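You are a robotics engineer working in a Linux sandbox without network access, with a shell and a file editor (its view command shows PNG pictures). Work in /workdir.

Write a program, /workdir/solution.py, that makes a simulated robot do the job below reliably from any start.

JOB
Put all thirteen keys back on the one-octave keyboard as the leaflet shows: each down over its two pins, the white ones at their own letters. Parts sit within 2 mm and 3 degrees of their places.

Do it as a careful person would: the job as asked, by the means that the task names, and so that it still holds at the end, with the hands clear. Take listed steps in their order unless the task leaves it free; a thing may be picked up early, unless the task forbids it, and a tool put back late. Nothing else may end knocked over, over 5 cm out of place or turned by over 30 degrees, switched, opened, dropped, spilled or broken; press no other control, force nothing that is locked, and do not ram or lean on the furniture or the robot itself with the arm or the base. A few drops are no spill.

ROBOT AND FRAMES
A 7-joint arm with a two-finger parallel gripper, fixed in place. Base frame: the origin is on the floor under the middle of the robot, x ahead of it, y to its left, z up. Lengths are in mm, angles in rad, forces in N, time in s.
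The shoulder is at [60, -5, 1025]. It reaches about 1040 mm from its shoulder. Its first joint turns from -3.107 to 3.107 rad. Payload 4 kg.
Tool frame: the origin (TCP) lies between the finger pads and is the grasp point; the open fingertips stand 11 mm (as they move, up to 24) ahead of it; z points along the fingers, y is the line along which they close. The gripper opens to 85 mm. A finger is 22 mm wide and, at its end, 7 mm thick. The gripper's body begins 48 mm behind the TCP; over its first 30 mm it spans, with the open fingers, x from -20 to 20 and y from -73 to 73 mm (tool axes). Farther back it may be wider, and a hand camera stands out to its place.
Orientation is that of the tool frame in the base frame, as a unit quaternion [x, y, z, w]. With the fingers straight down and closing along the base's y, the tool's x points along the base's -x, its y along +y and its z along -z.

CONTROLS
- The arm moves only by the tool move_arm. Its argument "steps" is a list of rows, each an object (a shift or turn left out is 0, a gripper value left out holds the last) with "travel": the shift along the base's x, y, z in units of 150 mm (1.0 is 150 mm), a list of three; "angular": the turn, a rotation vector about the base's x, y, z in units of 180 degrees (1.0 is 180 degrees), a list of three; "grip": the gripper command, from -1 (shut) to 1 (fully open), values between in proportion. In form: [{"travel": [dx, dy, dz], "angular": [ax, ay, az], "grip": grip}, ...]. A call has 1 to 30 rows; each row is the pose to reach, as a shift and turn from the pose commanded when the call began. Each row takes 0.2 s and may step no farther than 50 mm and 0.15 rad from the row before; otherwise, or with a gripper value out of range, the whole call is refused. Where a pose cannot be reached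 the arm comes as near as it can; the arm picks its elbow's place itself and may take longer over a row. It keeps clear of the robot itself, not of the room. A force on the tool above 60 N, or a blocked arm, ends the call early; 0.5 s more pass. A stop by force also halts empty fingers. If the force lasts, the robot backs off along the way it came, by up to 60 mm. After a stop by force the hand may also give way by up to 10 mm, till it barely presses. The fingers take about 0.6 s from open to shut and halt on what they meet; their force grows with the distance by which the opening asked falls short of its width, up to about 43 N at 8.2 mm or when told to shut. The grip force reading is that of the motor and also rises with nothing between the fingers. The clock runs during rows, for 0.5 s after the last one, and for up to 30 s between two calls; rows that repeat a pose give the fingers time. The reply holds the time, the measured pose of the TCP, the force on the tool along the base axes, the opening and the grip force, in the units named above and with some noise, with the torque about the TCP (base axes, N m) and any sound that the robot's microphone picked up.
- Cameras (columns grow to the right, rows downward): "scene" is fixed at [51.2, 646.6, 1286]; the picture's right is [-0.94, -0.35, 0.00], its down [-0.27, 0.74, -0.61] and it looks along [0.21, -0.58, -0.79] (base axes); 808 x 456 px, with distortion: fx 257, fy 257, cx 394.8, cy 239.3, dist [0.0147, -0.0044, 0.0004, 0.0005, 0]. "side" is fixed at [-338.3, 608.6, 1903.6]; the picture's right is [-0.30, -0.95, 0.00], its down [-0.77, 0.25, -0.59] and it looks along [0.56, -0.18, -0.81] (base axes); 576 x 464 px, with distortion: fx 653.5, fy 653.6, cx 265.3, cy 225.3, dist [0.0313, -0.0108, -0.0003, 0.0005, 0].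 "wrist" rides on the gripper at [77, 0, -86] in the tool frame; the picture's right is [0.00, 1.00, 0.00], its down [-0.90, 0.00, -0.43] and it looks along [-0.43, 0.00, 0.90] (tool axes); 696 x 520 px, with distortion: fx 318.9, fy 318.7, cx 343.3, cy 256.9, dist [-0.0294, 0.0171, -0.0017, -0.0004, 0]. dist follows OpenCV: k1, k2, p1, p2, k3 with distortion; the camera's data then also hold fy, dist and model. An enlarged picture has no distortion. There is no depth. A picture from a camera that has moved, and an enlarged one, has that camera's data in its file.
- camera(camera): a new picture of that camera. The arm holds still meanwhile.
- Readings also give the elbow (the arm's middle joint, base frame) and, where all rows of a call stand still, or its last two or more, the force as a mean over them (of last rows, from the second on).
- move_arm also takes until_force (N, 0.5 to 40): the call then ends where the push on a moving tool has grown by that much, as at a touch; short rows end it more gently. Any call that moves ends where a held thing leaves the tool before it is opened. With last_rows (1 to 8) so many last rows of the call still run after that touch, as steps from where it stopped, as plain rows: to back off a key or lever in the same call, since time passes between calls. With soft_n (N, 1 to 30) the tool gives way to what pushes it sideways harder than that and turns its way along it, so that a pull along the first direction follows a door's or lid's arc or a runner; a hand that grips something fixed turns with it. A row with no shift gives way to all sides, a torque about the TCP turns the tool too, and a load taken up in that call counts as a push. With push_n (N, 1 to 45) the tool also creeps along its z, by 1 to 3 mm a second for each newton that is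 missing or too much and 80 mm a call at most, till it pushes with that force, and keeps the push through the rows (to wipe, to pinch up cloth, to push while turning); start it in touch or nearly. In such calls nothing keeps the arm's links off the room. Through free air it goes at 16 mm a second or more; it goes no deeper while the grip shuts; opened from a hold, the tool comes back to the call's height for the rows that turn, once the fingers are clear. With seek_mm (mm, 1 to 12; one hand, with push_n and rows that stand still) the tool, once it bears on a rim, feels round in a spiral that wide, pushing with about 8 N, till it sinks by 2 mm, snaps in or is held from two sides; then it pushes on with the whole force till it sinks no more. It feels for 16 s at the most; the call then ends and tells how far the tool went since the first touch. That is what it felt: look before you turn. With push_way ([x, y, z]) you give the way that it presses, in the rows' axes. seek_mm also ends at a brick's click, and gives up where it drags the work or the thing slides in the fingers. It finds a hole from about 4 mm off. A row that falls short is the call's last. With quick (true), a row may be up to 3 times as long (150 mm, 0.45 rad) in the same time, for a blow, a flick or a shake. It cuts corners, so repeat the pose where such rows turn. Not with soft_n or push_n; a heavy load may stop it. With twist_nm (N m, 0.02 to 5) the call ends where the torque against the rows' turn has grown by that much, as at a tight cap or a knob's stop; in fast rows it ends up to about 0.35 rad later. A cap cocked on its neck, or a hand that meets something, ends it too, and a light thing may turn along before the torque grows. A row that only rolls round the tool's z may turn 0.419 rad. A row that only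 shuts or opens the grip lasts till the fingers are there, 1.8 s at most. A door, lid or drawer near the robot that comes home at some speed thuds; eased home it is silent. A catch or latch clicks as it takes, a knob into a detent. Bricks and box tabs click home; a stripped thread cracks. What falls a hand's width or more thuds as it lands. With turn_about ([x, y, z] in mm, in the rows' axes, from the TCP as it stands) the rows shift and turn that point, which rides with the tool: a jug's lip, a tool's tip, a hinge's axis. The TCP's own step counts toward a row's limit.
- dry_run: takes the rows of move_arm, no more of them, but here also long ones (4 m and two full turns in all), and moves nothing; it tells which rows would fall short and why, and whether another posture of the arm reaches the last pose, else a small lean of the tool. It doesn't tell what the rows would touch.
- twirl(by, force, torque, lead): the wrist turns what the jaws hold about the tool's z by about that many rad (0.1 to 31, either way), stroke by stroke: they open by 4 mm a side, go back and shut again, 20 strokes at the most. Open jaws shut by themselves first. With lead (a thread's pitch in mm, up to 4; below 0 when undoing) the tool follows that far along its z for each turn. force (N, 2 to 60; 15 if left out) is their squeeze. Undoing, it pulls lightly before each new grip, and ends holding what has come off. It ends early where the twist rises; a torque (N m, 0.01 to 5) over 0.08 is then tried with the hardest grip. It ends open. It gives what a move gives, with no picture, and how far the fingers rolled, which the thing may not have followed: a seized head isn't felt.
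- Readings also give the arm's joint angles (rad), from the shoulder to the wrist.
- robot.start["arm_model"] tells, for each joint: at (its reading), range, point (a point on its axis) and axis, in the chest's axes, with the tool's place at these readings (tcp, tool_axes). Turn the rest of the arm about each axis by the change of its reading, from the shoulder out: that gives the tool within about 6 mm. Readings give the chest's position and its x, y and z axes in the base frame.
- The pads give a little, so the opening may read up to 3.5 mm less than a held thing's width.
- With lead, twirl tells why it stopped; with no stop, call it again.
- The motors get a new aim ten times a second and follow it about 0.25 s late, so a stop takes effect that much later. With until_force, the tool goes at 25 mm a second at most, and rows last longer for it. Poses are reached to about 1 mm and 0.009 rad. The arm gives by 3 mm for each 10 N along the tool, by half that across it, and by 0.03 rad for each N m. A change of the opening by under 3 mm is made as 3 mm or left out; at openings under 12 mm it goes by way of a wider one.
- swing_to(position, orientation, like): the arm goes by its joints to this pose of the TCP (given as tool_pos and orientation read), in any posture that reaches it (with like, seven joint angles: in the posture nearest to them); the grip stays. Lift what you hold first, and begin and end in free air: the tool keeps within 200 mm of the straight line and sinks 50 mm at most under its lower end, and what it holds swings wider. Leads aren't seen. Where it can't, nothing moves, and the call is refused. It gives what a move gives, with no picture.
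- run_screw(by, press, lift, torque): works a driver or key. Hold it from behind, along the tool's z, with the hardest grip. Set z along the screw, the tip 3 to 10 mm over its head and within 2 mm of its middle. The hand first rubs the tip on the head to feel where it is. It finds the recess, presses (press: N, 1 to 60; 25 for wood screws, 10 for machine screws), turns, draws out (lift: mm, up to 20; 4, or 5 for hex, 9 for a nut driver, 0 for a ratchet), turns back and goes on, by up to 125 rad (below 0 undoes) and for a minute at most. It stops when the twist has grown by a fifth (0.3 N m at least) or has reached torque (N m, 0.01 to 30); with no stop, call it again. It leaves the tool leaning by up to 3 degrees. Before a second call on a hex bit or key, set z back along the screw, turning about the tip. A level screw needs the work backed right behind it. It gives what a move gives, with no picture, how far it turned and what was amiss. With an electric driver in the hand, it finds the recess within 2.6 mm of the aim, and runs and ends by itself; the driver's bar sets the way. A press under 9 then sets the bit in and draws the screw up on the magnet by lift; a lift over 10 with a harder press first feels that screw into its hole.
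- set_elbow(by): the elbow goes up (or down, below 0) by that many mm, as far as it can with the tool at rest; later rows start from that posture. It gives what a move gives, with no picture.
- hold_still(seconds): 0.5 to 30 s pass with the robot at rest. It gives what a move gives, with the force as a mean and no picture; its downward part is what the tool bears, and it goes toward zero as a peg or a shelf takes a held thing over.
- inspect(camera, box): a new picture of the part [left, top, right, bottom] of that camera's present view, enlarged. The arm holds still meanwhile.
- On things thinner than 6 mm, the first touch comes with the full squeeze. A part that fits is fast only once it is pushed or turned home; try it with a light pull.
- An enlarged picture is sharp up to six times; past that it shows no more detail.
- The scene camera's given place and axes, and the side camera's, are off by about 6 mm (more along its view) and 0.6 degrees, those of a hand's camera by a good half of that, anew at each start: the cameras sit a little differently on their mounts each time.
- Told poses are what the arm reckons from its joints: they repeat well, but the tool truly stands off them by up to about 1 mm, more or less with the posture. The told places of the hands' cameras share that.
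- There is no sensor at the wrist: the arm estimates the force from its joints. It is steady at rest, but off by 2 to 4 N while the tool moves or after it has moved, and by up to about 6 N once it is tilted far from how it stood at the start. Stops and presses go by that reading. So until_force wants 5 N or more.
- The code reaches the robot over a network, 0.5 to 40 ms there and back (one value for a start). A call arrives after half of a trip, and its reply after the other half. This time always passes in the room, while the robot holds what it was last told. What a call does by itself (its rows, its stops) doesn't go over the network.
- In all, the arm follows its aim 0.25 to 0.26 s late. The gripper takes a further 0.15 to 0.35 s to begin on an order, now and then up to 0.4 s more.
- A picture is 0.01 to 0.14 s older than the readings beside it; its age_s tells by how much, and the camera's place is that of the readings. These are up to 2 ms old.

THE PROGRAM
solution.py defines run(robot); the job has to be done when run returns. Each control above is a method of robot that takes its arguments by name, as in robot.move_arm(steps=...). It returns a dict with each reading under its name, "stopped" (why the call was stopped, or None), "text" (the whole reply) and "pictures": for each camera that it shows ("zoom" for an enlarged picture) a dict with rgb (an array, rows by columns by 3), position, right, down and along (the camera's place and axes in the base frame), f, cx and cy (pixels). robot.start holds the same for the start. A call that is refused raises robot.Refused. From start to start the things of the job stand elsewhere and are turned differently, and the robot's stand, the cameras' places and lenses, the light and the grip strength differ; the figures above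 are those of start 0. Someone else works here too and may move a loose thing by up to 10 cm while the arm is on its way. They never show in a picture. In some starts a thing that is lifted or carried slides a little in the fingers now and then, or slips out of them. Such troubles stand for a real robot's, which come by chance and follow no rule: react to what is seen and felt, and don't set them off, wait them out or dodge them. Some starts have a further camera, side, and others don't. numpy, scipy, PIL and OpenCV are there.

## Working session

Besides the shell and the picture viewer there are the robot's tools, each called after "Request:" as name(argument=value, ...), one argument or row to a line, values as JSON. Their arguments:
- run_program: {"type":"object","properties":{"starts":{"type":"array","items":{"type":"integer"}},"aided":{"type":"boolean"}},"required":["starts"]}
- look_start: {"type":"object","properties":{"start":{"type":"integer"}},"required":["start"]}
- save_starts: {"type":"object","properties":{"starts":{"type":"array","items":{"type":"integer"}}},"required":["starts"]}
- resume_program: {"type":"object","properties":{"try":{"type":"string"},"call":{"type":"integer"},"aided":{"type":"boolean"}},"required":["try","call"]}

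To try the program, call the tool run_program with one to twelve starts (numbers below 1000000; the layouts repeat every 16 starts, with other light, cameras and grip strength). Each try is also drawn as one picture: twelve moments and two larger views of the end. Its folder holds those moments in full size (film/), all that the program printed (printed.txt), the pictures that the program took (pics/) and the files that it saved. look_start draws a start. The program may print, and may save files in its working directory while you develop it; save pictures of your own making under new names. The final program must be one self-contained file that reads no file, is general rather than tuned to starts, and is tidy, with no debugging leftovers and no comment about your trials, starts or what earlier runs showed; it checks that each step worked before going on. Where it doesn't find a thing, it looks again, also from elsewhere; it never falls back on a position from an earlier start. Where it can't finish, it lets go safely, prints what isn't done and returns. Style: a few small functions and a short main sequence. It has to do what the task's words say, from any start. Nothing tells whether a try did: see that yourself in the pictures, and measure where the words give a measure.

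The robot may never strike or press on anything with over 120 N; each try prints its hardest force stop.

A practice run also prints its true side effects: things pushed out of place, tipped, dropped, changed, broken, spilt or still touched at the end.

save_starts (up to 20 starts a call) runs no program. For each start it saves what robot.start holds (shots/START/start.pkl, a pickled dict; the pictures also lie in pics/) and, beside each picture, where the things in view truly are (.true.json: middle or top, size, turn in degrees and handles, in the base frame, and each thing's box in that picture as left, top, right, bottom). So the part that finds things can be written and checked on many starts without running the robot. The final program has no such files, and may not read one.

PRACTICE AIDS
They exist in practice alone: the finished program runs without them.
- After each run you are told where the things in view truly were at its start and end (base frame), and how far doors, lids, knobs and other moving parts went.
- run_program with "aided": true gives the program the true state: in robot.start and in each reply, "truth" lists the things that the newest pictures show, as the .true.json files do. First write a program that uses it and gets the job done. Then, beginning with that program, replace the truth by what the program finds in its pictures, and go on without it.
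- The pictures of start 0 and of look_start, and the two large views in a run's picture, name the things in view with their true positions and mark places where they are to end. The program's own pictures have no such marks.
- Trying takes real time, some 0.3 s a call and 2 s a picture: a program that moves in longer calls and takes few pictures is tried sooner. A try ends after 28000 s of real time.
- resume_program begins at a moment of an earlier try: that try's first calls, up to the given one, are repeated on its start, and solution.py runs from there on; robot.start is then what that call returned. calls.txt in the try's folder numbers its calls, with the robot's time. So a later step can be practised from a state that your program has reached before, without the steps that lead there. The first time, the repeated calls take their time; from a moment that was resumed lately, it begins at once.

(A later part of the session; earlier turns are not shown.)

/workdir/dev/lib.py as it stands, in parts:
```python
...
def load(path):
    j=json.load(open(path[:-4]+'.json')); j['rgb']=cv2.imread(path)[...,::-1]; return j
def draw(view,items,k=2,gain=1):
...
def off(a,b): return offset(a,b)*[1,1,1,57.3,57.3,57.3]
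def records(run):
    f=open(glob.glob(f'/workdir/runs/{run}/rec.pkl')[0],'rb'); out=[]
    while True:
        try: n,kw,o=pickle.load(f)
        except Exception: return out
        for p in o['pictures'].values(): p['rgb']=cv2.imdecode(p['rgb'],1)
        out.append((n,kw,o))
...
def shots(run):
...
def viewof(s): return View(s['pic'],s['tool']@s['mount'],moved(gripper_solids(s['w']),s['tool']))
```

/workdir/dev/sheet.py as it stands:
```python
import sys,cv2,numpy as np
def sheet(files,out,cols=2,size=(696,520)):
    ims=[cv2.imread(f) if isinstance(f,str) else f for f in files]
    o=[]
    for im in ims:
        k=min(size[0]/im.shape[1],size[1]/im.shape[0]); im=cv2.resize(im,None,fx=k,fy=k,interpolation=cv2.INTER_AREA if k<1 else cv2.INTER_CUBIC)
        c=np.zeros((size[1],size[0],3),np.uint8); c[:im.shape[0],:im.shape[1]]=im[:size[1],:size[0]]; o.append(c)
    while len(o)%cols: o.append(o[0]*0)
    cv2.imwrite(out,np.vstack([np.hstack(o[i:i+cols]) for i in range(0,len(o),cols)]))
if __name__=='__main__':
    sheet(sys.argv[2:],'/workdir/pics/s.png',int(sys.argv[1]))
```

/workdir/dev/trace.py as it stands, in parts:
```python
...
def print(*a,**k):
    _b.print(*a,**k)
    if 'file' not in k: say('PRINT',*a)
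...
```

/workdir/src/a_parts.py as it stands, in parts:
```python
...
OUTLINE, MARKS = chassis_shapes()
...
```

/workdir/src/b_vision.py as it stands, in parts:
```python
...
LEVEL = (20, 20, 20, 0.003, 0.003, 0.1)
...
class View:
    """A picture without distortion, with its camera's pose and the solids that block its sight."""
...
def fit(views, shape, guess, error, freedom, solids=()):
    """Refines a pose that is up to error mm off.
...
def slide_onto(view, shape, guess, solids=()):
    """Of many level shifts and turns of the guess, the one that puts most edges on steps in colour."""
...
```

```bash
cd /workdir; cat src/e_job.py; cat build.sh; ls dev runs
```

```text
# ---------------------------------------------------------------- handling a key

RELEASE = 7.0  # how much the fingers open to let go
ON_PINS = 9.0  # at this height over its seat a key has both pins in its holes


def quarter_turn(up):
    """The roll about a key's length that brings its top round to the face nearest that direction."""
    return np.pi / 2 * np.round(np.arctan2(up[0], up[2]) / (np.pi / 2))


def grasp(key, roll, along, depth, slanted=False):
    """The tool pose that holds a key from the face at that roll, and the key's width there."""
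    face = pose(turn=roll * Y)
    width, _, height = 2 * HALF[key.note] @ abs(face[:3, :3])
    tips = pose((0, along, height / 2 - min(depth, height - 2.5)))
    if slanted:
        tips = tips @ pose(7.8 * Z, -np.pi / 4 * X) @ pose(turn=np.pi * Z)
    return key.at @ face @ tips @ pose(tip_ahead(width) * Z) @ FROM_ABOVE, width


def plan_grasp(bench, key):
    """The tool pose, the key's width and the opening for the best grasp that there is room for.

    A key that is not upright is taken at a slant, so that it can be stood on its end and then taken from its top.
    """
    arm, standing = bench.arm, key.at[2, 1] > 0.9
    roll = 0 if standing else quarter_turn(key.at[2, :3])
    # F and high C have a neighbour right beside them, which leaves no room for a deep grip.
    middle, depth = (0, 15) if key.note in BLACKS else (16, 6.5 if key.note in ("F", "high C") else 11)
    grasps = [grasp(key, roll, middle + along, deep) for deep, along
              in product((depth, min(depth, 8), 5), (0, 8, -8, 16, -20, 0.5 * HALF[key.note][1] + 6)) if not standing]
    slanted = grasp(key, roll, middle, 20, slanted=True)
    at_hand = slanted[0][:3, 2] @ arm.outward(key.at[:3, 3]) > 0 and abs(slanted[0][2, 1]) < 0.15
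    if standing or roll and at_hand and key.at[2, 3] < bench.mat + 18:
        grasps.insert(0, slanted)
    plans = [(arm.leaned(tool), width, width + gap) for (tool, width), gap in product(grasps, (14, 6))]
    return max(plans, key=lambda plan: min(bench.room(plan[0], plan[2]), 1))


def approach(bench, key):
    """Hovers over a key until a close picture confirms what it is and how it lies."""
    arm = bench.arm
    for _ in range(3):
        bench.travel(plan_grasp(bench, key)[0] @ pose(-50 * Z), [key])
        notes = WHITES if key.note in WHITES and key.at[2, 2] > 0.8 else [key.note]
        seen = bench.recognise(arm.look(key.points), [Key(note, key.at) for note in notes])
        unmoved = hunt(partial(bench.measure, [key.view, seen.view]), [key, seen], 4)
        seen = unmoved if unmoved.score > seen.score - 0.15 else seen
        if seen.score < 0.45:
            raise Trouble("it is no longer where it was seen")
        if seen.note != key.note:
            bench.loose = [other for other in bench.loose if other.note != seen.note] + [seen]
            raise Trouble(f"the key taken for it is the {seen.note}")
        key, change = seen, abs(seen.points - key.points).max()
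        if change < 5:
            break
    return key


def pick_up(bench, key):
    arm = bench.arm
    bench.loose.remove(key)
    bench.lost = key.at
    key = approach(bench, key)
    tool, width, opening = plan_grasp(bench, key)
    arm.grip(opening)
    if not (arm.move(tool @ pose(-28 * Z)) and arm.move(tool, 3, until_force=10)) and offset(tool, arm.tool)[2] < -3:
        raise Trouble("the fingers met something on the way down")
    arm.grip(0)
    # The pads centre the key and bring two of its faces in line with them.
    at = inv(arm.tool) @ key.at
    across = max((*at[:3, :3].T, *-at[:3, :3].T), key=lambda axis: axis[1])
    at = turn_about(20 * Z, swing(across, Y)) @ at
    held = Key(key.note, arm.tool @ pose(-at[1, 3] * Y) @ at)
    if abs(arm.opening - width) > 3 or fit_key([arm.look(held.points)], held, 4, between_pads(at)).score < 0.35:
        raise Trouble("the fingers did not close on it as planned")
    arm.load = held.seen_from(arm.tool)


def between_pads(at):
    """The freedom of a key at that pose in the tool frame: it may slide on the pads and turn between them."""
    across = abs(at[1, :3]) > 0.7
    return np.r_[np.where(across, 0.4, 6), np.where(across, 0.1, 0.004)]


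def check_load(arm):
    """Measures how the key sits in the fingers, where it may have slid."""
    note, tool, at = arm.load.note, arm.tool, arm.load.at
    view = arm.look(apply(tool, arm.load.points))
    slides = [pose((shift, 0, 0)) @ turn_about(20 * Z, turn * Y) for shift, turn in product((0, -12, 12), (0, -0.25, 0.25))]
    keys = [fit_key([view], Key(note, tool @ slide @ at), 6, between_pads(at)) for slide in slides]
    key = keys[0] if keys[0].score > best(keys).score - 0.08 else best(keys)
    if key.score > 0.35:
        arm.load = key.seen_from(tool)
    return key.score > 0.35


def let_go(arm):
    arm.load = None
    arm.grip(arm.opening + RELEASE)
    arm.move(arm.leaned(arm.aim @ pose(-45 * Z)), 10)
    arm.grip(WIDE_OPEN)


def set_down(bench):
    """Puts the held key on a free place of the mat, a step nearer to lying upright."""
    arm, note = bench.arm, bench.arm.load.note
    roll, slanted = quarter_turn(-arm.load.at[2, :3]), arm.load.at[2, 1] < -0.55

    def target(place):
        if roll and slanted:
            facing = pose(place[:3, 3], (bearing(arm.outward(place[:3, 3])) - np.pi / 2) * Z)
            at = facing @ pose(turn=np.pi / 2 * X) @ pose(turn=-roll / 2 * Y)
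        else:
            at = place @ pose(turn=(np.pi if roll or slanted else 0) * Z) @ pose(turn=-roll * Y)
        return Key(note, pose((bench.mat - Key(note, at).points[:, 2].min()) * Z) @ at)

    def merit(key):
        room = min(distances(key.points, bench.solids(key.at, pins=True)[1:]).min(), 30)
        return room + min(bench.room(arm.holding_at(key.at), 45), 8) - abs(norm(key.at[:3, 3] - arm.shoulder) - 640) / 20

    if not bench.places:
        raise Trouble("no place is known to set it down")
    key = max(map(target, bench.places), key=merit)
    bench.travel(arm.holding_at(pose(35 * Z) @ key.at))
    check_load(arm)
    arm.move(arm.leaned(arm.holding_at(pose(-0.5 * Z) @ key.at)), 2.5, until_force=8)
    key = Key(note, arm.tool @ arm.load.at)
    let_go(arm)
    key.view = arm.look(key.points)
    bench.loose.append(key)


def lower_onto_pins(bench, note):
    arm = bench.arm
    clear_of_neighbour = 0.4 * X * (note in WHITES)
    for nudge in (0 * X, 0 * X, 0.8 * X, -0.8 * X, 1.2 * Y, -1.2 * Y):
        # Held here, both ends of the key stand out against the keyboard.
        bench.travel(arm.holding_at(bench.seat(note).at @ pose((0, 14, 42))))
        if not bench.chassis_in_place(arm.look()):
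            continue
        if not check_load(arm):
            raise Trouble("it cannot be made out in the fingers")
        home = arm.holding_at(bench.seat(note).at @ pose(clear_of_neighbour + nudge))
        free = [h for h in np.arange(0.5, ON_PINS - 0.5, 0.5) if bench.room(pose(h * Z) @ home, arm.opening + RELEASE) > 0.3]
        if not free or not arm.reaches(home):
            raise Trouble("it has to be gripped anew")
        with suppress(Trouble):  # a key that slips out here may still land on its pins
            if arm.move(pose(22 * Z) @ home, 5, until_force=10):
                arm.move(pose(free[0] * Z) @ home, 2, until_force=10)
        if arm.tool[2, 3] - home[2, 3] < ON_PINS or arm.opening < 6:
            bench.lost = bench.seat(note).at
            return let_go(arm)
    raise Trouble("it does not go onto its pins")


def press_home(bench, note):
    """Presses a key down; true if its top is then felt at the right height."""
    arm = bench.arm
    spots = [grasp(bench.seat(note), 0, along, 0)[0] for along in (5, -40)]
    tool = max(spots, key=lambda spot: min(bench.room(pose(3 * Z) @ spot, 0), 2))
    bench.travel(pose(35 * Z) @ tool)
    arm.grip(0)
    arm.move(arm.leaned(pose(-8 * Z) @ tool), 2, until_force=8)
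    height = arm.tool[2, 3] - tool[2, 3]
    arm.move(arm.leaned(pose(45 * Z) @ tool))
    arm.grip(WIDE_OPEN)
    return abs(height) < 1.5


def look_at_seat(bench, note):
    """Whether a key is seen over its seat, and whether all the way down."""
    seat = bench.seat(note)
    others = moved(MARKS.solids, bench.chassis) + [s for one in bench.seated if one != note for s in bench.seat(one).solids]
    key = fit_key([bench.arm.look(seat.points)], seat, 2.5, (0.2, 0.2, 3, 0.03, 0.01, 0.005), others)
    there = key.score > 0.45
    return there, there and abs(key.points - seat.points).max() < 1.8


def view_keyboard(bench, note):
    """A picture of the whole keyboard that shows that note's key from aside."""
    for _ in range(3):
        bench.travel(bench.beside_keyboard(-np.sign(TAIL_X[note])))
        view = bench.arm.look()
        if bench.chassis_in_place(view):
            return view
    raise Trouble("the keyboard cannot be made out")


def is_seated(bench, note):
    view_keyboard(bench, note)
    there, down = look_at_seat(bench, note)
    return down or there and press_home(bench, note)


def free_the_hand(bench):
    """Sets down what is held, or notes where it fell, and backs away with open fingers."""
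    arm = bench.arm
    if arm.load and arm.opening > 6:
        with suppress(Trouble):
            return set_down(bench)
    if arm.load:
        bench.lost, arm.load = arm.tool, None
        if arm.opening > 6:
            arm.move(pose((bench.mat - arm.tool[2, 3]) * Z) @ arm.aim, 3, until_force=8)
    let_go(arm)


# ---------------------------------------------------------------- the job

def fit_one(bench, note):
    """Takes a key for that note a step on: nearer to upright, or into its seat."""
    arm = bench.arm
    if arm.wrist_flipped:
        arm.unwind()
    pick_up(bench, bench.find(note))
    if arm.load.at[2, 2] > -0.85:
        return set_down(bench)
    lower_onto_pins(bench, note)
    if not is_seated(bench, note):
        raise Trouble("it did not come down in its seat")
    bench.seated.append(note)
    bench.earlier, bench.lost = view_keyboard(bench, note), None


def put_back(bench, note):
    """Works on one note until its key is seen in its seat."""
    for _ in range(16):
        if note in bench.seated:
            return
        try:
            fit_one(bench, note)
        except Trouble as trouble:
            print(f"{note}: {trouble}")
            free_the_hand(bench)
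            if isinstance(trouble, Missing):
                return


def get_bearings(bench):
    for _ in range(3):
        bench.find_chassis(bench.arm.robot.start["pictures"].values())
        if bench.calibrate():
            return bench.survey()
    raise Trouble("the pictures of the chassis do not agree")


def look_it_over(bench):
    """Checks that each key is still in its seat, and takes the hand away."""
    bench.seated = [note for note in NOTES if note in bench.seated and is_seated(bench, note)]
    bench.travel(bench.arm.over(bench.chassis[:3, 3], 300))


def run(robot):
    bench = Bench(Arm(robot))
    try:
        get_bearings(bench)
        for _ in range(2):
            for note in bench.to_do:
                put_back(bench, note)
            look_it_over(bench)
            if not bench.to_do:
                break
    except (Trouble, robot.Refused) as trouble:
        print(f"Stopped: {trouble}")
        free_the_hand(bench)
    print(f"Not done: {', '.join(bench.to_do)}" if bench.to_do else "All thirteen keys are in their seats.")
#!/bin/bash
# build.sh final | build.sh DROPS
cd /workdir
if [ "$1" = final ]; then cat src/[a-e]_*.py > solution.py; else (cat src/[a-e]_*.py dev/rec.py; echo "DROPS=$1"; cat dev/trace.py $2) > solution.py; fi
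python3 -B -c "import solution" && wc -l solution.py
dev:
base.py
black.pkl
cal.py
cal005.pkl
cal005b.pkl
ed.py
geo0.py
geo1.py
geo2.py
geo3.py
h2.pkl
joints.py
kb122.pkl
lib.py
mkresume.py
odd.py
onkb.py
onkb2.py
onkb3.py
rec.py
resume_blacks.py
sheet.py
show.py
t.py
t1.py
t2.py
t3.py
t_black.py
t_black2.py
t_cal.py
t_ch.py
t_key.py
t_rep.py
t_spot.py
thru.py
trace.py
txt.py
z_gather.py
z_main1.py
z_test.py

runs:
002_start1
003_start3
004_start2
005_start0
005_start11
005_start12
005_start14
005_start4
005_start8
006_start0
007_start0
008_start1
008_start11
008_start2
008_start3
008_start4
008_start8
009_start10
009_start13
009_start5
009_start6
009_start7
009_start9
010_start105
010_start122
011_start105
012_start122
013_start122
014_start1015
014_start2001
014_start3002
014_start4003
```

```bash
cd /workdir; cat dev/rec.py dev/trace.py dev/lib.py dev/ed.py dev/thru.py dev/odd.py dev/show.py; nproc; free -g
```

```text
# ---- development recorder
import pickle as _pickle
np.set_printoptions(precision=2,suppress=True,linewidth=200)
class _Rec:
    def __init__(s,r):
        s._r=r; s.start=r.start; s.Refused=r.Refused; s.n=0; s.truth=None; s.f=open('rec.pkl','wb'); s._put('start',{},r.start)
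    def _put(s,name,kw,out):
        o=dict(out); o['pictures']={c:dict(p,rgb=cv2.imencode('.png',np.ascontiguousarray(p['rgb']))[1]) for c,p in out.get('pictures',{}).items()}
        _pickle.dump((name,kw,o),s.f); s.f.flush()
    def note(s,**kw): s._put('note',kw,{})
    def __getattr__(s,name):
        def call(**kw):
            out=getattr(s._r,name)(**kw); s.n+=1; s.truth=out.get('truth'); s._put(name,kw,out)
            extra=[l for l in out['text'].split('\n') if l.split(':')[0] not in ('clock','tool_pos','orientation','ft_force','moment','gripper_width','finger_force','joint angles','elbow',"joints allow a turn about the tool's z of",'chest position','chest axes')]
            extra=[l for l in extra if 'mean' not in l]
            if name!='inspect' and (extra or out['stopped']): say('   #',name,extra or out['stopped'])
            return out
        return call
def say(*a):
    with open('log.txt','a') as f: print(f'[{REC.n}]',*a,file=f)
_run=run
def run(robot):
    global REC
    REC=_Rec(robot); _run(REC)

# ---- development tracing and injected drops
import time as _time, builtins as _b
DEG=np.array([1,1,1,57.3,57.3,57.3])
def brief(at): return f"{at[:3,3].round(1)} yaw {np.degrees(wrap(bearing(at[:3,1])-np.pi/2)):.1f} pitch {np.degrees(np.arcsin(np.clip(at[2,1],-1,1))):.1f} roll {np.degrees(np.arctan2(-at[2,0],at[2,2])):.1f}"
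def kb(k): return 'None' if k is None else f'{k.note} {k.score:.2f} {brief(k.at)}'+_err(k)
def _err(k):
    T=REC.truth
    if not T: return ''
    T=T['things'] if isinstance(T,dict) else T
    c=apply(k.at,((HEAD_X[k.note]-TAIL_X[k.note]) if k.note in WHITES else 0,0,0))
    return ' err %.0f'%min([norm(np.array(t['centre'])-c) for t in T if t['name'].startswith('white' if k.note in WHITES else 'black')]+[99])
def print(*a,**k):
    _b.print(*a,**k)
    if 'file' not in k: say('PRINT',*a)
def _wrap(owner,name,after=None,before=None):
    f=owner[name] if isinstance(owner,dict) else getattr(owner,name)
    def g(*a,**k):
        c=before(*a,**k) if before else None
        r=f(*a,**k)
        if after: after(r,c,*a,**k)
        return r
    owner.__setitem__(name,g) if isinstance(owner,dict) else setattr(owner,name,g)
G=globals()
def _state(b): return dict(chassis=b.chassis,seated=list(b.seated),loose=[(k.note,k.at) for k in b.loose])
_wrap(Bench,'sight_chassis',lambda r,c,*a,**k: say('sight',round(r[1],2),brief(r[0])))
_wrap(Bench,'calibrate',lambda r,c,b: (say('mount',r,b.arm.camera.at[:3,3],brief(b.chassis)),REC.note(mount=b.arm.camera.at,chassis=b.chassis)))
_wrap(G,'least_squares',lambda r,c,*a,**k: say('rms',r.fun.std().round(2),r.fun[-3:]/3,r.x[3:6]*57.3))
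def _rec(r,c,b,view,guesses):
    if view.f>340: say('  recognise',len(guesses),kb(r)); REC.note(note=r.note,seen=r.at,state=_state(b),guess=guesses[0].at)
_wrap(Bench,'recognise',_rec)
_wrap(Bench,'add',lambda r,c,b,k: say('add',kb(k)))
_wrap(Bench,'scan',None,lambda b,*a: REC.note(state=_state(b)))
_wrap(Bench,'search_keyboard',lambda r,c,b,n: REC.note(kbsearch=n,state=c),lambda b,n: (say('SEARCH KEYBOARD'),_state(b))[1])
def _hunt(r,c,m,g,effort):
    if effort>10: say('  hunt',effort,kb(r),f'{_time.process_time()-c:.1f}s')
    REC.note(note=r.note,seen=r.at)
_wrap(G,'hunt',_hunt,lambda *a: _time.process_time())
_wrap(Arm,'unwind',lambda r,c,a: say('UNWIND',np.array(c),np.array(a.state['joint angles'])),lambda a: a.state['joint angles'])
_wrap(Bench,'chassis_in_place',lambda r,c,b,v: say(' chassis',r,round(LAST['fit'][1],2),offset(c,b.chassis)*DEG),lambda b,v: b.chassis)
LAST={}
_wrap(G,'fit',lambda r,c,*a,**k: LAST.update(fit=r))
def _fk(r,c,views,guess,*a,**k):
    LAST.update(key=r,guess=guess)
_wrap(G,'fit_key',_fk)
_wrap(G,'approach',lambda r,c,b,k: say('hover',kb(r)))
_wrap(G,'pick_up',lambda r,c,b,k: (say('picked',b.arm.opening,b.arm.state['finger_force'],round(LAST['key'].score,2),offset(LAST['guess'].at,LAST['key'].at)*DEG),REC.note(note=k.note,seen=LAST['key'].at)))
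_wrap(G,'check_load',lambda r,c,arm: (say('held',arm.load.note,r,round(arm.load.score,2),offset(c,arm.load.at)*DEG),REC.note(note=arm.load.note,seen=arm.tool@arm.load.at,held=c)),lambda arm: arm.load.at)
_wrap(G,'look_at_seat',lambda r,c,b,n: (say('placed',n,*map(bool,r),round(LAST['key'].score,2),offset(LAST['guess'].at,LAST['key'].at)*DEG),REC.note(note=n,seen=LAST['key'].at,state=_state(b),seatcheck=1)))
_wrap(G,'press_home',lambda r,c,b,n: say('PRESS',n,r))
_wrap(G,'set_down',lambda r,c,b: say('SETDOWN',kb(b.loose[-1]),np.array(b.arm.state['joint angles'])))
_wrap(G,'let_go',None,lambda arm: arm.load and say(' let go',brief(arm.tool@arm.load.at)))
if DROPS:
    _lower=lower_onto_pins; _done=[]; MAXDROPS=1; TMIN=-.1
    def lower_onto_pins(bench,note):
        arm=bench.arm; rng=np.random.default_rng(int(abs(arm.tool[:3,3].sum())*10))
        if _done.count(note)<MAXDROPS and rng.random()<DROPS:
            _done.append(note); t=min(rng.uniform(TMIN,1.1),1); goal=arm.leaned(arm.holding_at(bench.seat(note).at@pose((0,14,42))))
            arm.move(arm.leaned(pose((goal[2,3]-arm.aim[2,3])*Z)@arm.aim))
            path=arm.path(goal,35)[:28]; k=max(int(t*len(path))-1,0)
            rows=[{"travel":((at[:3,3]-arm.aim[:3,3])/150).tolist(),"angular":(arm.aim[:3,:3]@offset(arm.aim,at)[3:]/np.pi).tolist()} for at in path[:k+3]]
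            rows[k]['grip']=-.2
            say('INJECT',note,round(t,2)); arm.state=arm.robot.move_arm(steps=rows+[dict(rows[-1],grip=-.2)]*2) if len(rows)<29 else arm.robot.move_arm(steps=rows)
            arm.aim,arm.readings=arm.tool,1; bench.lost,arm.load=arm.tool,None
            raise Trouble('injected drop')
        _done.append(note)
        return _lower(bench,note)
import glob,json,pickle,sys,time
exec(''.join(open(f).read() for f in sorted(glob.glob('/workdir/src/[a-y]_*.py'))))
sys.path[:0]=['/workdir','/workdir/dev']
from sheet import sheet
np.set_printoptions(precision=2,suppress=True,linewidth=200)
def load(path):
    j=json.load(open(path[:-4]+'.json')); j['rgb']=cv2.imread(path)[...,::-1]; return j
def draw(view,items,k=2,gain=1):
    im=cv2.resize((view.rgb[...,::-1]*gain).clip(0,255).astype(np.uint8),None,fx=k,fy=k,interpolation=cv2.INTER_CUBIC)
    for it in items:
        shape,at=it[:2]; e=shape.edges; eye=apply(inv(at),view.at[:3,3]); s=unit(eye-e['at'])
        P=apply(at,e['at']+unit(np.cross(e['along'],s))*e['radius'][:,None])
        ok=view.shows(P,moved(shape.solids,at)+list(it[3] if len(it)>3 else []))&((e['faces']*s[:,None]).sum(2)>0.03).any(1)
        for u in view.pixels(P[ok]): cv2.circle(im,tuple(((u*k+(k-1)/2)*16).astype(int)),8*k,(255,0,255),-1,cv2.LINE_AA,4)
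        if len(it)>2: cv2.putText(im,it[2],tuple((view.pixels(at[:3,3])*k).astype(int)),0,.35*k,(0,255,255),1,cv2.LINE_AA)
    return im
def off(a,b): return offset(a,b)*[1,1,1,57.3,57.3,57.3]
def records(run):
    f=open(glob.glob(f'/workdir/runs/{run}/rec.pkl')[0],'rb'); out=[]
    while True:
        try: n,kw,o=pickle.load(f)
        except Exception: return out
        for p in o['pictures'].values(): p['rgb']=cv2.imdecode(p['rgb'],1)
        out.append((n,kw,o))
def toolof(st): return pose(st['tool_pos'],Rotation.from_quat(st['orientation']).as_rotvec())
def shots(run):
    out=[]; i=-1; mount=None; ch=None
    for n,kw,o in records(run):
        if n=='note':
            if 'mount' in kw: mount=kw['mount']; ch=kw['chassis']
            else: out[-1].update(kw)
            continue
        i+=1
        if 'tool_pos' in o: st=o
        if n=='start': mount=inv(toolof(st))@View(o['pictures']['wrist']).at if 'wrist' in o['pictures'] else None
        if n=='inspect': out.append(dict(pic=o['pictures']['zoom'],tool=toolof(st),w=st['gripper_width'],truth=o.get('truth'),call=i,mount=mount,ch=ch))
    return out
def viewof(s): return View(s['pic'],s['tool']@s['mount'],moved(gripper_solids(s['w']),s['tool']))
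A,B,C,D,E=[f'/workdir/src/{n}.py' for n in ('a_parts','b_vision','c_arm','d_bench','e_job')]
T='/workdir/dev/trace.py'
def sub(path, old, new):
    s=open(path).read(); assert s.count(old)==1,(path,old,s.count(old)); open(path,'w').write(s.replace(old,new))
def between(path, start, end, new):
    s=open(path).read(); assert s.count(start)==1,(start,s.count(start)); i=s.index(start); j=s.index(end,i) if end else len(s)
    open(path,'w').write(s[:i]+new+s[j:])
from lib import *
def benchof(s):
    b=Bench.__new__(Bench); st=s['state']; b.chassis=st['chassis']; b.seated=st['seated']; b.loose=[Key(n,a) for n,a in st['loose']]; return b
def known_edges(b):
    es=[MARKS.edges]
    for n in b.seated:
        e=SHAPE[n].edges.copy(); e['at']+=SEAT[n][:3,3]; es.append(e)
    return np.concatenate(es)
def through(b,view,key):
    e=known_edges(b); P=apply(b.chassis,e['at'])
    hid=view.shows(P)&~view.shows(P,[p+(0,0,0,1.2) for p in key.solids])
    if not hid.any(): return 0,0
    m,w,_=match_edges(view,Shape(e[hid],b.keyboard.solids),b.chassis,max(2.5,1.0*view.scale(key.at)),[])
    return (np.sum(w*(abs(m)<max(1.2,0.6*view.scale(key.at))))/(len(m)+3) if len(m) else 0),len(m)
def inside(view,key):
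    h=HALF[key.note]; P=apply(key.at,np.array(list(product((-.55,0,.55),np.linspace(-.85,.85,18),(-.8,-.4,0))))*h)
    P=P[view.shows(P)]
    if not len(P): return np.zeros(3)
    c=view.colours(view.pixels(P)[None])[0].mean(1); return np.percentile(c,[10,50,90])/np.percentile(view.rgb.mean(2),98)
if __name__=='__main__':
  for run in sys.argv[1:]:
    for s in shots(run):
        if 'guess' in s and s['note'] in BLACKS and s.get('truth') is not None:
            b=benchof(s); key=Key(s['note'],s['seen'])
            if norm(offset(b.chassis,key.at)[:2])>130: continue
            v=viewof(s); T=s['truth']; T=T['things'] if isinstance(T,dict) else T
            d=min([norm(np.array(t['centre'])-key.at[:3,3]) for t in T if t['name'].startswith('black')]+[99])
            sc=fit([v],BLACK_KEY,key.at,0.5,(.1,.1,.1,.001,.001,.001),b.solids(key.at))[1]
            t,n=through(b,v,key)
            if sc>.45: print(s['call'],'TRUE ' if d<4 else 'false',f'{d:.0f} sc {sc:.2f} thru {t:.2f} {n}',inside(v,key))
import sys,re,glob
def nums(s): return [float(x) for x in re.findall(r'-?\d+\.\d*(?:e-?\d+)?',s)]
for d in sorted(glob.glob('/workdir/runs/'+sys.argv[1])):
    print('==',d.split('/')[-1]); lo={}
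    for l in open(d+'/log.txt'):
        l=l.rstrip(); b=l[l.index(']')+1:].strip(); w=b.split()[0]; n=nums(b); show=True
        if w in('sight','recognise','let','mount'): show=b.startswith('mount False')
        elif w=='rms': show=n[0]>.5; lo['rms']=n[0]
        elif w in('add','hover'): show=n[0]<.65; lo[w]=min(lo.get(w,1),n[0])
        elif w=='picked': show=n[2]<.6; lo[w]=min(lo.get(w,1),n[2]); lo['grip']=n[1]
        elif w=='chassis': show='False' in b or max(map(abs,n[1:]))>1; lo[w]=min(lo.get(w,1),n[0])
        elif w=='held': show=n[0]<.6 or max(map(abs,n[1:]))>3; lo[w]=min(lo.get(w,1),n[0])
        elif w=='placed': show='False' in b or n[0]<.58; lo[w]=min(lo.get(w,1),n[0])
        elif w=='hunt': show=n[0]>.45 or ' 96 ' in b
        elif w=='#': l=l[:75]
        if 'injected drop' in b: show=False
        if show: print(re.sub(' +',' ',l).replace(' yaw ',' y').replace(' pitch ',' p').replace(' roll ',' r')[:100])
    print('  min',lo)
from lib import *
# usage: show.py cols run:call,call ...
ims=[]
for a in sys.argv[2:]:
    run,calls=a.split(':'); S={s['call']:s for s in shots(run)}
    for c in calls.split(','):
        s=S[min(S,key=lambda k:abs(k-int(c)))]; v=viewof(s); it=[]
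        for k in ('seen','placed'):
            if k in s and s[k] is not None: it.append((SHAPE[s['note']],s[k]))
        v.rgb=255*(v.rgb/255)**0.7
        im=draw(v,it,1); cv2.putText(im,f"{run}:{s['call']}",(5,15),0,.5,(0,255,255),1); ims.append(im)
sheet(ims,'/workdir/pics/s.png',int(sys.argv[1]),(620,462))
2
               total        used        free      shared  buff/cache   available
Mem:               3           0           2           0           1           3
Swap:              0           0           0
```

```bash
cd /workdir; head -70 runs/014_start1015/log.txt | cut -c1-220; ls runs/014_start1015 | head -20
```

```text
[2] sight 0.7 [465.4 477.4 737.6] yaw -130.5 pitch -0.1 roll 0.1
[4] sight 0.75 [466.7 469.3 737. ] yaw -130.5 pitch 0.5 roll -0.2
[6] sight 0.78 [464.6 475.6 738.6] yaw -130.5 pitch -0.6 roll 0.0
[8] sight 0.78 [466.7 478.2 738.6] yaw -130.2 pitch -0.2 roll 0.8
[10] sight 0.84 [468.1 478.2 738.9] yaw -130.5 pitch -0.2 roll 0.0
[12] sight 0.9 [473.6 478.3 740.1] yaw -130.5 pitch -0.1 roll 0.7
[12] rms 0.41 [ 0.02  0.08 -0.02] [-0.06 -0.    1.1 ]
[12] mount True [ 77.68   5.01 -91.8 ] [469.1 472.1 745.2] yaw -131.5 pitch 0.0 roll -0.0
[17]   recognise 16 C 0.92 [554.6 276.9 754.7] yaw -45.7 pitch -0.1 roll 0.2
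[17] add C 0.92 [554.6 276.9 754.7] yaw -45.7 pitch -0.1 roll 0.2
[18]   recognise 14 high C 0.96 [521.3 311.1 754.2] yaw -45.5 pitch -0.5 roll 0.5
[18] add high C 0.96 [521.3 311.1 754.2] yaw -45.5 pitch -0.5 roll 0.5
[19]   recognise 12 G 0.30 [647.5 565.3 766.4] yaw -139.9 pitch -2.8 roll -2.1
[20]   recognise 12 F 0.49 [410.8  55.  754.2] yaw -135.1 pitch 0.7 roll 1.4
[21]   recognise 12 A 0.93 [595.1 235.5 754.8] yaw -45.7 pitch 0.1 roll 2.1
[21] add A 0.93 [595.1 235.5 754.8] yaw -45.7 pitch 0.1 roll 2.1
[22]   recognise 2 C# 0.80 [639.5 405.8 755.7] yaw -46.3 pitch 2.0 roll -0.5
[23]   recognise 2 C# 0.78 [685.6 358.5 755.6] yaw -45.9 pitch 1.9 roll -1.5
[24]   recognise 2 C# -0.31 [579.  464.8 762.5] yaw -40.5 pitch -1.3 roll 0.9
[25]   recognise 2 C# -0.39 [489.7 364.5 761.1] yaw -42.5 pitch 0.3 roll -0.6
[26]   recognise 2 C# 0.28 [445.3 195.1 761.8] yaw 45.4 pitch -2.3 roll 5.6
[27]   recognise 2 C# -0.43 [520.8 398.2 760.2] yaw -42.2 pitch 0.6 roll 4.2
[29]   hunt 12 C# 0.39 [642.1 407.7 757.3] yaw -45.5 pitch -0.7 roll -0.2 2.0s
[31]   hunt 12 C# 0.48 [685.6 359.  755.8] yaw -45.7 pitch -0.3 roll 0.1 1.9s
[33]   hunt 12 F 0.27 [410.6  53.4 751.5] yaw -135.7 pitch -0.1 roll 170.9 2.0s
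[36]   recognise 10 B 0.21 [702.6  60.7 753.8] yaw -45.5 pitch 0.2 roll -0.9
[37]   recognise 10 G 0.28 [772.3 612.2 747.2] yaw 149.9 pitch -1.7 roll -13.9
[38]   recognise 2 C# 0.88 [636.6 404.8 759.7] yaw -45.4 pitch -1.4 roll 0.4
[38] add C# 0.88 [636.6 404.8 759.7] yaw -45.4 pitch -1.4 roll 0.4
[39]   recognise 2 D# 0.84 [682.1 357.9 758.7] yaw -45.6 pitch -0.7 roll -1.2
[39] add D# 0.84 [682.1 357.9 758.7] yaw -45.6 pitch -0.7 roll -1.2
[40]   recognise 2 F# -0.90 [587.7 479.7 760.2] yaw 141.7 pitch 0.0 roll -0.0
[41]   recognise 2 F# -1.16 [496.2 377.2 760.2] yaw 139.4 pitch 0.0 roll -0.0
[42]   recognise 2 F# 0.29 [789.9 614.5 758. ] yaw -29.3 pitch -0.2 roll 9.9
[43]   recognise 2 F# 0.29 [703.9 587.5 757.3] yaw -141.4 pitch -0.8 roll 2.0
[46]   recognise 10 D 0.98 [244.2 585.1 754.8] yaw -45.7 pitch -0.1 roll -2.2
[46] add D 0.98 [244.2 585.1 754.8] yaw -45.7 pitch -0.1 roll -2.2
[47]   recognise 8 B 0.86 [210.6 619.4 754.5] yaw -45.6 pitch -0.0 roll 4.8
[47] add B 0.86 [210.6 619.4 754.5] yaw -45.6 pitch -0.0 roll 4.8
[48]   recognise 6 G 0.92 [279.1 549.3 754.8] yaw -45.7 pitch -0.4 roll -0.2
[48] add G 0.92 [279.1 549.3 754.8] yaw -45.7 pitch -0.4 roll -0.2
[49]   recognise 4 E -0.03 [212.  439.7 758.8] yaw 45.9 pitch -1.8 roll -19.3
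[50]   recognise 4 E 0.20 [259.9 435.3 753.9] yaw 44.3 pitch 0.0 roll 5.2
[51]   recognise 4 F 0.91 [167.7 663.3 755. ] yaw -45.5 pitch -0.7 roll 0.4
[51] add F 0.91 [167.7 663.3 755. ] yaw -45.5 pitch -0.7 roll 0.4
[52]   recognise 2 F# 0.67 [386.8 652.8 759.6] yaw -45.2 pitch 0.4 roll -1.2
[53]   recognise 2 F# 0.66 [303.2 739.2 757.7] yaw -45.7 pitch 0.1 roll -3.2
[54]   recognise 2 F# 0.81 [344.3 696.2 759.8] yaw -45.8 pitch 0.3 roll 2.2
[54] add F# 0.81 [344.3 696.2 759.8] yaw -45.8 pitch 0.3 roll 2.2
[55]   recognise 2 G# 0.30 [343.9 476.  777.3] yaw 136.0 pitch 18.4 roll 4.7
[56]   recognise 2 G# 0.23 [ 80.  810.  759.3] yaw -58.1 pitch 0.3 roll -9.1
[57]   recognise 2 G# 0.24 [259.8 535.4 758.8] yaw 134.0 pitch 2.0 roll 0.1
[59]   hunt 12 F# 0.51 [384.2 652.2 764. ] yaw -45.9 pitch -0.8 roll 0.2 1.8s
[61]   hunt 12 F# 0.46 [301.1 741.  748.1] yaw 134.3 pitch -0.6 roll 179.0 1.6s
[64]   recognise 2 E -0.11 [144.  528.6 754.7] yaw 43.7 pitch 0.5 roll 16.0
[65]   recognise 2 G# 0.84 [385.3 652.9 759.8] yaw -45.6 pitch -1.2 roll -0.9
[65] add G# 0.84 [385.3 652.9 759.8] yaw -45.6 pitch -1.2 roll -0.9
[66]   recognise 2 A# 0.92 [301.6 739.  760. ] yaw -45.5 pitch -1.5 roll -2.0
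[66] add A# 0.92 [301.6 739.  760. ] yaw -45.5 pitch -1.5 roll -2.0
[68]   recognise 8 C 0.94 [553.7 276.2 754.7] yaw -45.8 pitch 0.2 roll -0.1
[68] hover C 0.94 [553.7 276.2 754.7] yaw -45.8 pitch 0.2 roll -0.1
[73] picked 13.6 36.7 0.99 [-0.31  0.02 -0.07 -0.01 -0.02 -0.33]
[76]  chassis True 0.89 [-0.45 -1.28  0.    0.    0.   -0.02]
[77] held C True 1.0 [-0.31  0.06  0.07  0.14 -0.03 -0.44]
[79]  let go [512.2 549.5 775.3] yaw -131.7 pitch -0.2 roll -0.1
[84]  chassis True 0.85 [ 0.5   2.13  0.    0.    0.   -0.04]
[85] placed C True True 0.64 [ 0.21 -0.29 -0.01 -0.24  0.67 -0.13]
[87]  chassis True 0.88 [-0.32  0.14  0.    0.    0.   -0.  ]
[89]   recognise 8 D 0.89 [244.5 585.7 754.7] yaw -45.8 pitch 0.4 roll -0.0
[89] hover D 0.77 [244.2 585.3 753.9] yaw -45.7 pitch 0.0 roll -0.5
calls.txt
film
film.png
log.txt
pics
printed.txt
rec.pkl
solution.py
```

Request:
save_starts(
  starts=[1015,2001,3002,4003],
)

```text
shots/1015: start.pkl, pics/000_scene.true.json, pics/000_wrist.true.json, pics/000_side.true.json
shots/2001: start.pkl, pics/000_scene.true.json, pics/000_wrist.true.json, pics/000_side.true.json
shots/3002: start.pkl, pics/000_scene.true.json, pics/000_wrist.true.json, pics/000_side.true.json
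shots/4003: start.pkl, pics/000_scene.true.json, pics/000_wrist.true.json, pics/000_side.true.json
```

```bash
cd /workdir; grep -h -E "rms|mount" runs/0{09,10,14}*/log.txt | cut -c1-200; cat dev/t_cal.py | head -40
```

```text
[10] mount [ 79.33   2.28 -85.8 ] [-0.41  0.21 -0.09] rms 0.2640688393380377 [ 0.01  0.07 -0.  ] [530.1 417.3 745.8] yaw -45.0 pitch 0.0 roll -0.0
[10] mount [ 81.04   0.39 -89.71] [-0.16  0.09  0.45] rms 0.6409858604199764 [0.15 0.08 0.09] [378.4 346.1 745.5] yaw -45.1 pitch 0.0 roll -0.0
[10] mount [ 72.73   3.68 -85.36] [-0.02 -0.31  0.39] rms 0.3438971513633792 [ 0.12 -0.04 -0.01] [513.3 371.9 746.3] yaw -127.9 pitch 0.0 roll -0.0
[10] mount [ 76.79  -0.92 -89.28] [-0.4   0.36  0.05] rms 0.24473529686577516 [-0.08  0.1   0.03] [394.3 392.9 746. ] yaw 46.1 pitch 0.0 roll -0.0
[10] mount [ 80.17  -3.73 -85.21] [ 0.31  1.33 -1.19] rms 2.8653666602612176 [-0.01 -0.76 -0.54] [468.5 471.7 745.8] yaw -129.2 pitch 0.0 roll -0.0
[10] mount [ 73.49  -1.18 -88.27] [-0.6   0.26 -0.38] rms 0.252807250213329 [-0.03 -0.   -0.  ] [481.3 414.3 746.6] yaw -141.6 pitch 0.0 roll -0.0
[12] rms 0.25 [-0.05 -0.01  0.03] [-0.14  0.11  0.01]
[12] mount True [ 75.77   0.68 -85.72] [481.7 413.9 746.6] yaw -141.9 pitch 0.0 roll -0.0
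[12] rms 0.36 [0.09 0.05 0.01] [-0.32 -0.15 -0.04]
[12] mount True [ 80.34  -0.37 -87.59] [530.2 417.7 746.2] yaw -44.9 pitch 0.0 roll -0.0
[12] rms 0.41 [ 0.02  0.08 -0.02] [-0.06 -0.    1.1 ]
[12] mount True [ 77.68   5.01 -91.8 ] [469.1 472.1 745.2] yaw -131.5 pitch 0.0 roll -0.0
[12] rms 0.26 [-0.05  0.11 -0.02] [-0.1   0.08  0.11]
[12] mount True [ 76.28  -1.95 -92.23] [475.  470.5 746.4] yaw 55.9 pitch 0.0 roll -0.0
[12] rms 0.26 [-0.06  0.05  0.02] [-0.56 -0.11 -0.22]
[12] mount True [ 73.78  -3.74 -85.76] [530.6 417.2 746.2] yaw -45.0 pitch 0.0 roll -0.0
[12] rms 0.33 [ 0.04  0.05 -0.  ] [-0.23 -0.46  0.14]
[12] mount True [ 78.88  -0.71 -92.44] [404.1 385.6 745.8] yaw -45.9 pitch 0.0 roll -0.0
from lib import *
res={}
for n in (0,4,8,11,12,14):
    S=shots(f'005_start{n}'); v=viewof(S[0]); c,at=spot_chassis(v,750+np.arange(-48,49,12))
    A=[];V=[]
    for s in S[:5]:
        v=viewof(s); a,_=fit([v],OUTLINE,at,15,[20,20,20,.005,.005,.1]); a,sc=fit([v],MARKS,a,3,[20,20,20,.1,.1,.1]); a,sc=fit([v],MARKS,a,1,[20,20,20,.1,.1,.1]); A.append(inv(v.told)@a); V.append(v)
    pts=oblong(-90,90,-60,70,30); M0=inv(S[0]['tool'])@V[0].told
    for mode in ('cam','tool','mix'):
        def flange(s):
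            if mode=='tool': return s['tool']
            t=View(s['pic']).told@inv(M0)
            if mode=='mix': t[:3,3]=s['tool'][:3,3]
            return t
        F=[flange(s) for s in S]
        def res_(x):
            return np.concatenate([(apply(f@M0@pose(x[:3],x[3:6])@a,pts)-apply(at@pose(x[6:9],x[9:]),pts)).ravel() for f,a in zip(F,A)])
        r=least_squares(res_,np.zeros(12)); x=r.x; ch=at@pose(x[6:9],x[9:]); M=M0@pose(x[:3],x[3:6])
        o=[]
        for s,f in zip(S[5:9],F[5:9]):
            v=View(s['pic']); v.at=f@M; t,sc=fit([v],FINGERTIPS,f,3,[5,5,5,1e-4,1e-4,1e-4]); o.append(off(f,t)[:3])
        print(n,mode,M[:3,3],np.degrees(x[3:6]),ch[:3,3],np.degrees(x[9:11]),r.fun.std().round(2),'fing',np.mean(o,0),np.std(o,0))
        res[n,mode]=(M,ch)
pickle.dump(res,open('cal005b.pkl','wb'))
```

```bash
cd /workdir; for s in 1015 2001 3002 4003; do python3 - <<EOF
import json
T=json.load(open('shots/$s/pics/000_side.true.json'))
T=T['things'] if isinstance(T,dict) else T
for t in T:
    if 'key' not in t['name'] or 'board' in t['name']: print($s,{k:v for k,v in t.items() if k!='box'})
EOF
done
cat > dev/t_cal2.py <<'EOF'
from lib import *
run=sys.argv[1]
S=shots(run); R=records(run)
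ims=[]
ch=S[8]['ch']; M0=S[1]['mount']; sights=[]
print('nominal',M0[:3,3])
for s in S[1:6]:
    v=viewof(s)
    rough,_=fit([v],OUTLINE,slide_onto(v,OUTLINE,ch),8,LEVEL)
    at,sc=fit([v],MARKS,slide_onto(v,MARKS,rough),3,(20,20,20,.1,.1,.1))
    at2,sc2=fit([v],MARKS,at,1,(20,20,20,.1,.1,.1))
    print(s['call'],sc,off(ch,at),sc2,off(at,at2), 'told cam vs tool', off(v.at,View(s['pic']).at))
    sights.append((s['tool'],inv(v.at)@at2))
    ims.append(draw(v,[(MARKS,at2)],2))
sheet(ims,'/workdir/pics/s.png',3,(640,480))
EOF
cd dev; python3 t_cal2.py 014_start1015; python3 t_cal2.py 014_start2001;  python3 t_cal2.py 014_start1015 >/dev/null
```

```text
1015 {'name': 'keyboard chassis', 'centre': [469.0, 472.0, 764.0], 'size': [250.0, 184.0, 36.0], 'yaw': -131.0, 'tilt': 0, 'foot_top_z': [746.0, 782.0]}
1015 {'name': 'work mat', 'centre': [447.0, 475.0, 743.0], 'size': [720.0, 310.0, 6.0], 'yaw': -45.0, 'tilt': 0, 'foot_top_z': [740.0, 746.0]}
2001 {'name': 'keyboard chassis', 'centre': [475.0, 470.0, 764.0], 'size': [250.0, 184.0, 36.0], 'yaw': 56.0, 'tilt': 0, 'foot_top_z': [746.0, 782.0]}
2001 {'name': 'work mat', 'centre': [447.0, 475.0, 743.0], 'size': [720.0, 310.0, 6.0], 'yaw': -45.0, 'tilt': 0, 'foot_top_z': [740.0, 746.0]}
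3002 {'name': 'keyboard chassis', 'centre': [530.0, 417.0, 764.0], 'size': [250.0, 184.0, 36.0], 'yaw': -45.0, 'tilt': 0, 'foot_top_z': [746.0, 782.0]}
4003 {'name': 'keyboard chassis', 'centre': [404.0, 386.0, 764.0], 'size': [250.0, 184.0, 36.0], 'yaw': -46.0, 'tilt': 0, 'foot_top_z': [746.0, 782.0]}
4003 {'name': 'work mat', 'centre': [391.0, 373.0, 743.0], 'size': [720.0, 310.0, 6.0], 'yaw': -46.0, 'tilt': 0, 'foot_top_z': [740.0, 746.0]}
nominal [ 77.3   0.4 -85. ]
4 0.7605042 [ 3.68  0.04 -8.18  0.48 -0.17  0.93] 0.7521008 [-0.01  0.01 -0.03  0.03  0.01 -0.  ] told cam vs tool [-0.81 -0.13 -0.03 -0.06  0.   -0.05]
6 0.7875289 [ 0.33 -5.72 -6.56 -0.57 -0.01  0.96] 0.77367204 [-0.    0.01 -0.02  0.01 -0.01 -0.  ] told cam vs tool [-0.96  0.26  0.39 -0.08  0.07  0.02]
8 0.78140706 [-2.93 -5.88 -6.64 -0.17  0.76  1.22] 0.7914573 [-0.03 -0.02 -0.02 -0.07  0.04  0.01] told cam vs tool [-1.26  0.82  0.49 -0.09  0.08  0.04]
10 0.8564232 [-3.85 -4.83 -6.32 -0.26  0.01  1.01] 0.85353535 [ 0.    0.01 -0.02  0.03 -0.01  0.  ] told cam vs tool [-0.85  0.57  0.69 -0.03  0.14  0.08]
12 0.90059644 [-7.65 -0.75 -5.08 -0.09  0.65  0.93] 0.90457255 [ 0.   -0.    0.   -0.01 -0.01  0.  ] told cam vs tool [-0.06  1.22  0.38  0.04  0.17  0.03]
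nominal [ 77.5   0.  -84.8]
4 0.92371136 [ 3.78  1.05 -7.02  0.02 -0.1   0.11] 0.9257732 [-0.   -0.    0.02 -0.    0.01  0.  ] told cam vs tool [-1.05  0.09 -0.04 -0.05 -0.04 -0.03]
6 0.9295154 [ 1.14 -1.51 -7.31 -0.12  0.08  0.13] 0.9273128 [-0.    0.    0.   -0.    0.01  0.  ] told cam vs tool [-0.45  1.31  0.6   0.09  0.11  0.1 ]
8 0.90931374 [ 4.64 -1.82 -6.3  -0.09 -0.39  0.09] 0.9117647 [ 0.  0. -0.  0. -0. -0.] told cam vs tool [-0.3   1.31  0.58 -0.08  0.08  0.02]
10 0.89242053 [ 0.97 -2.39 -7.48  0.26 -0.11  0.03] 0.89242053 [-0. -0.  0. -0.  0.  0.] told cam vs tool [-0.24  1.53  0.71  0.06  0.14 -0.03]
12 0.8967742 [ 0.28 -1.92 -7.69  0.07 -0.14 -0.  ] 0.8989247 [ 0.   -0.    0.01 -0.01 -0.   -0.  ] told cam vs tool [ 0.48  1.03  0.38  0.08  0.11 -0.02]
```

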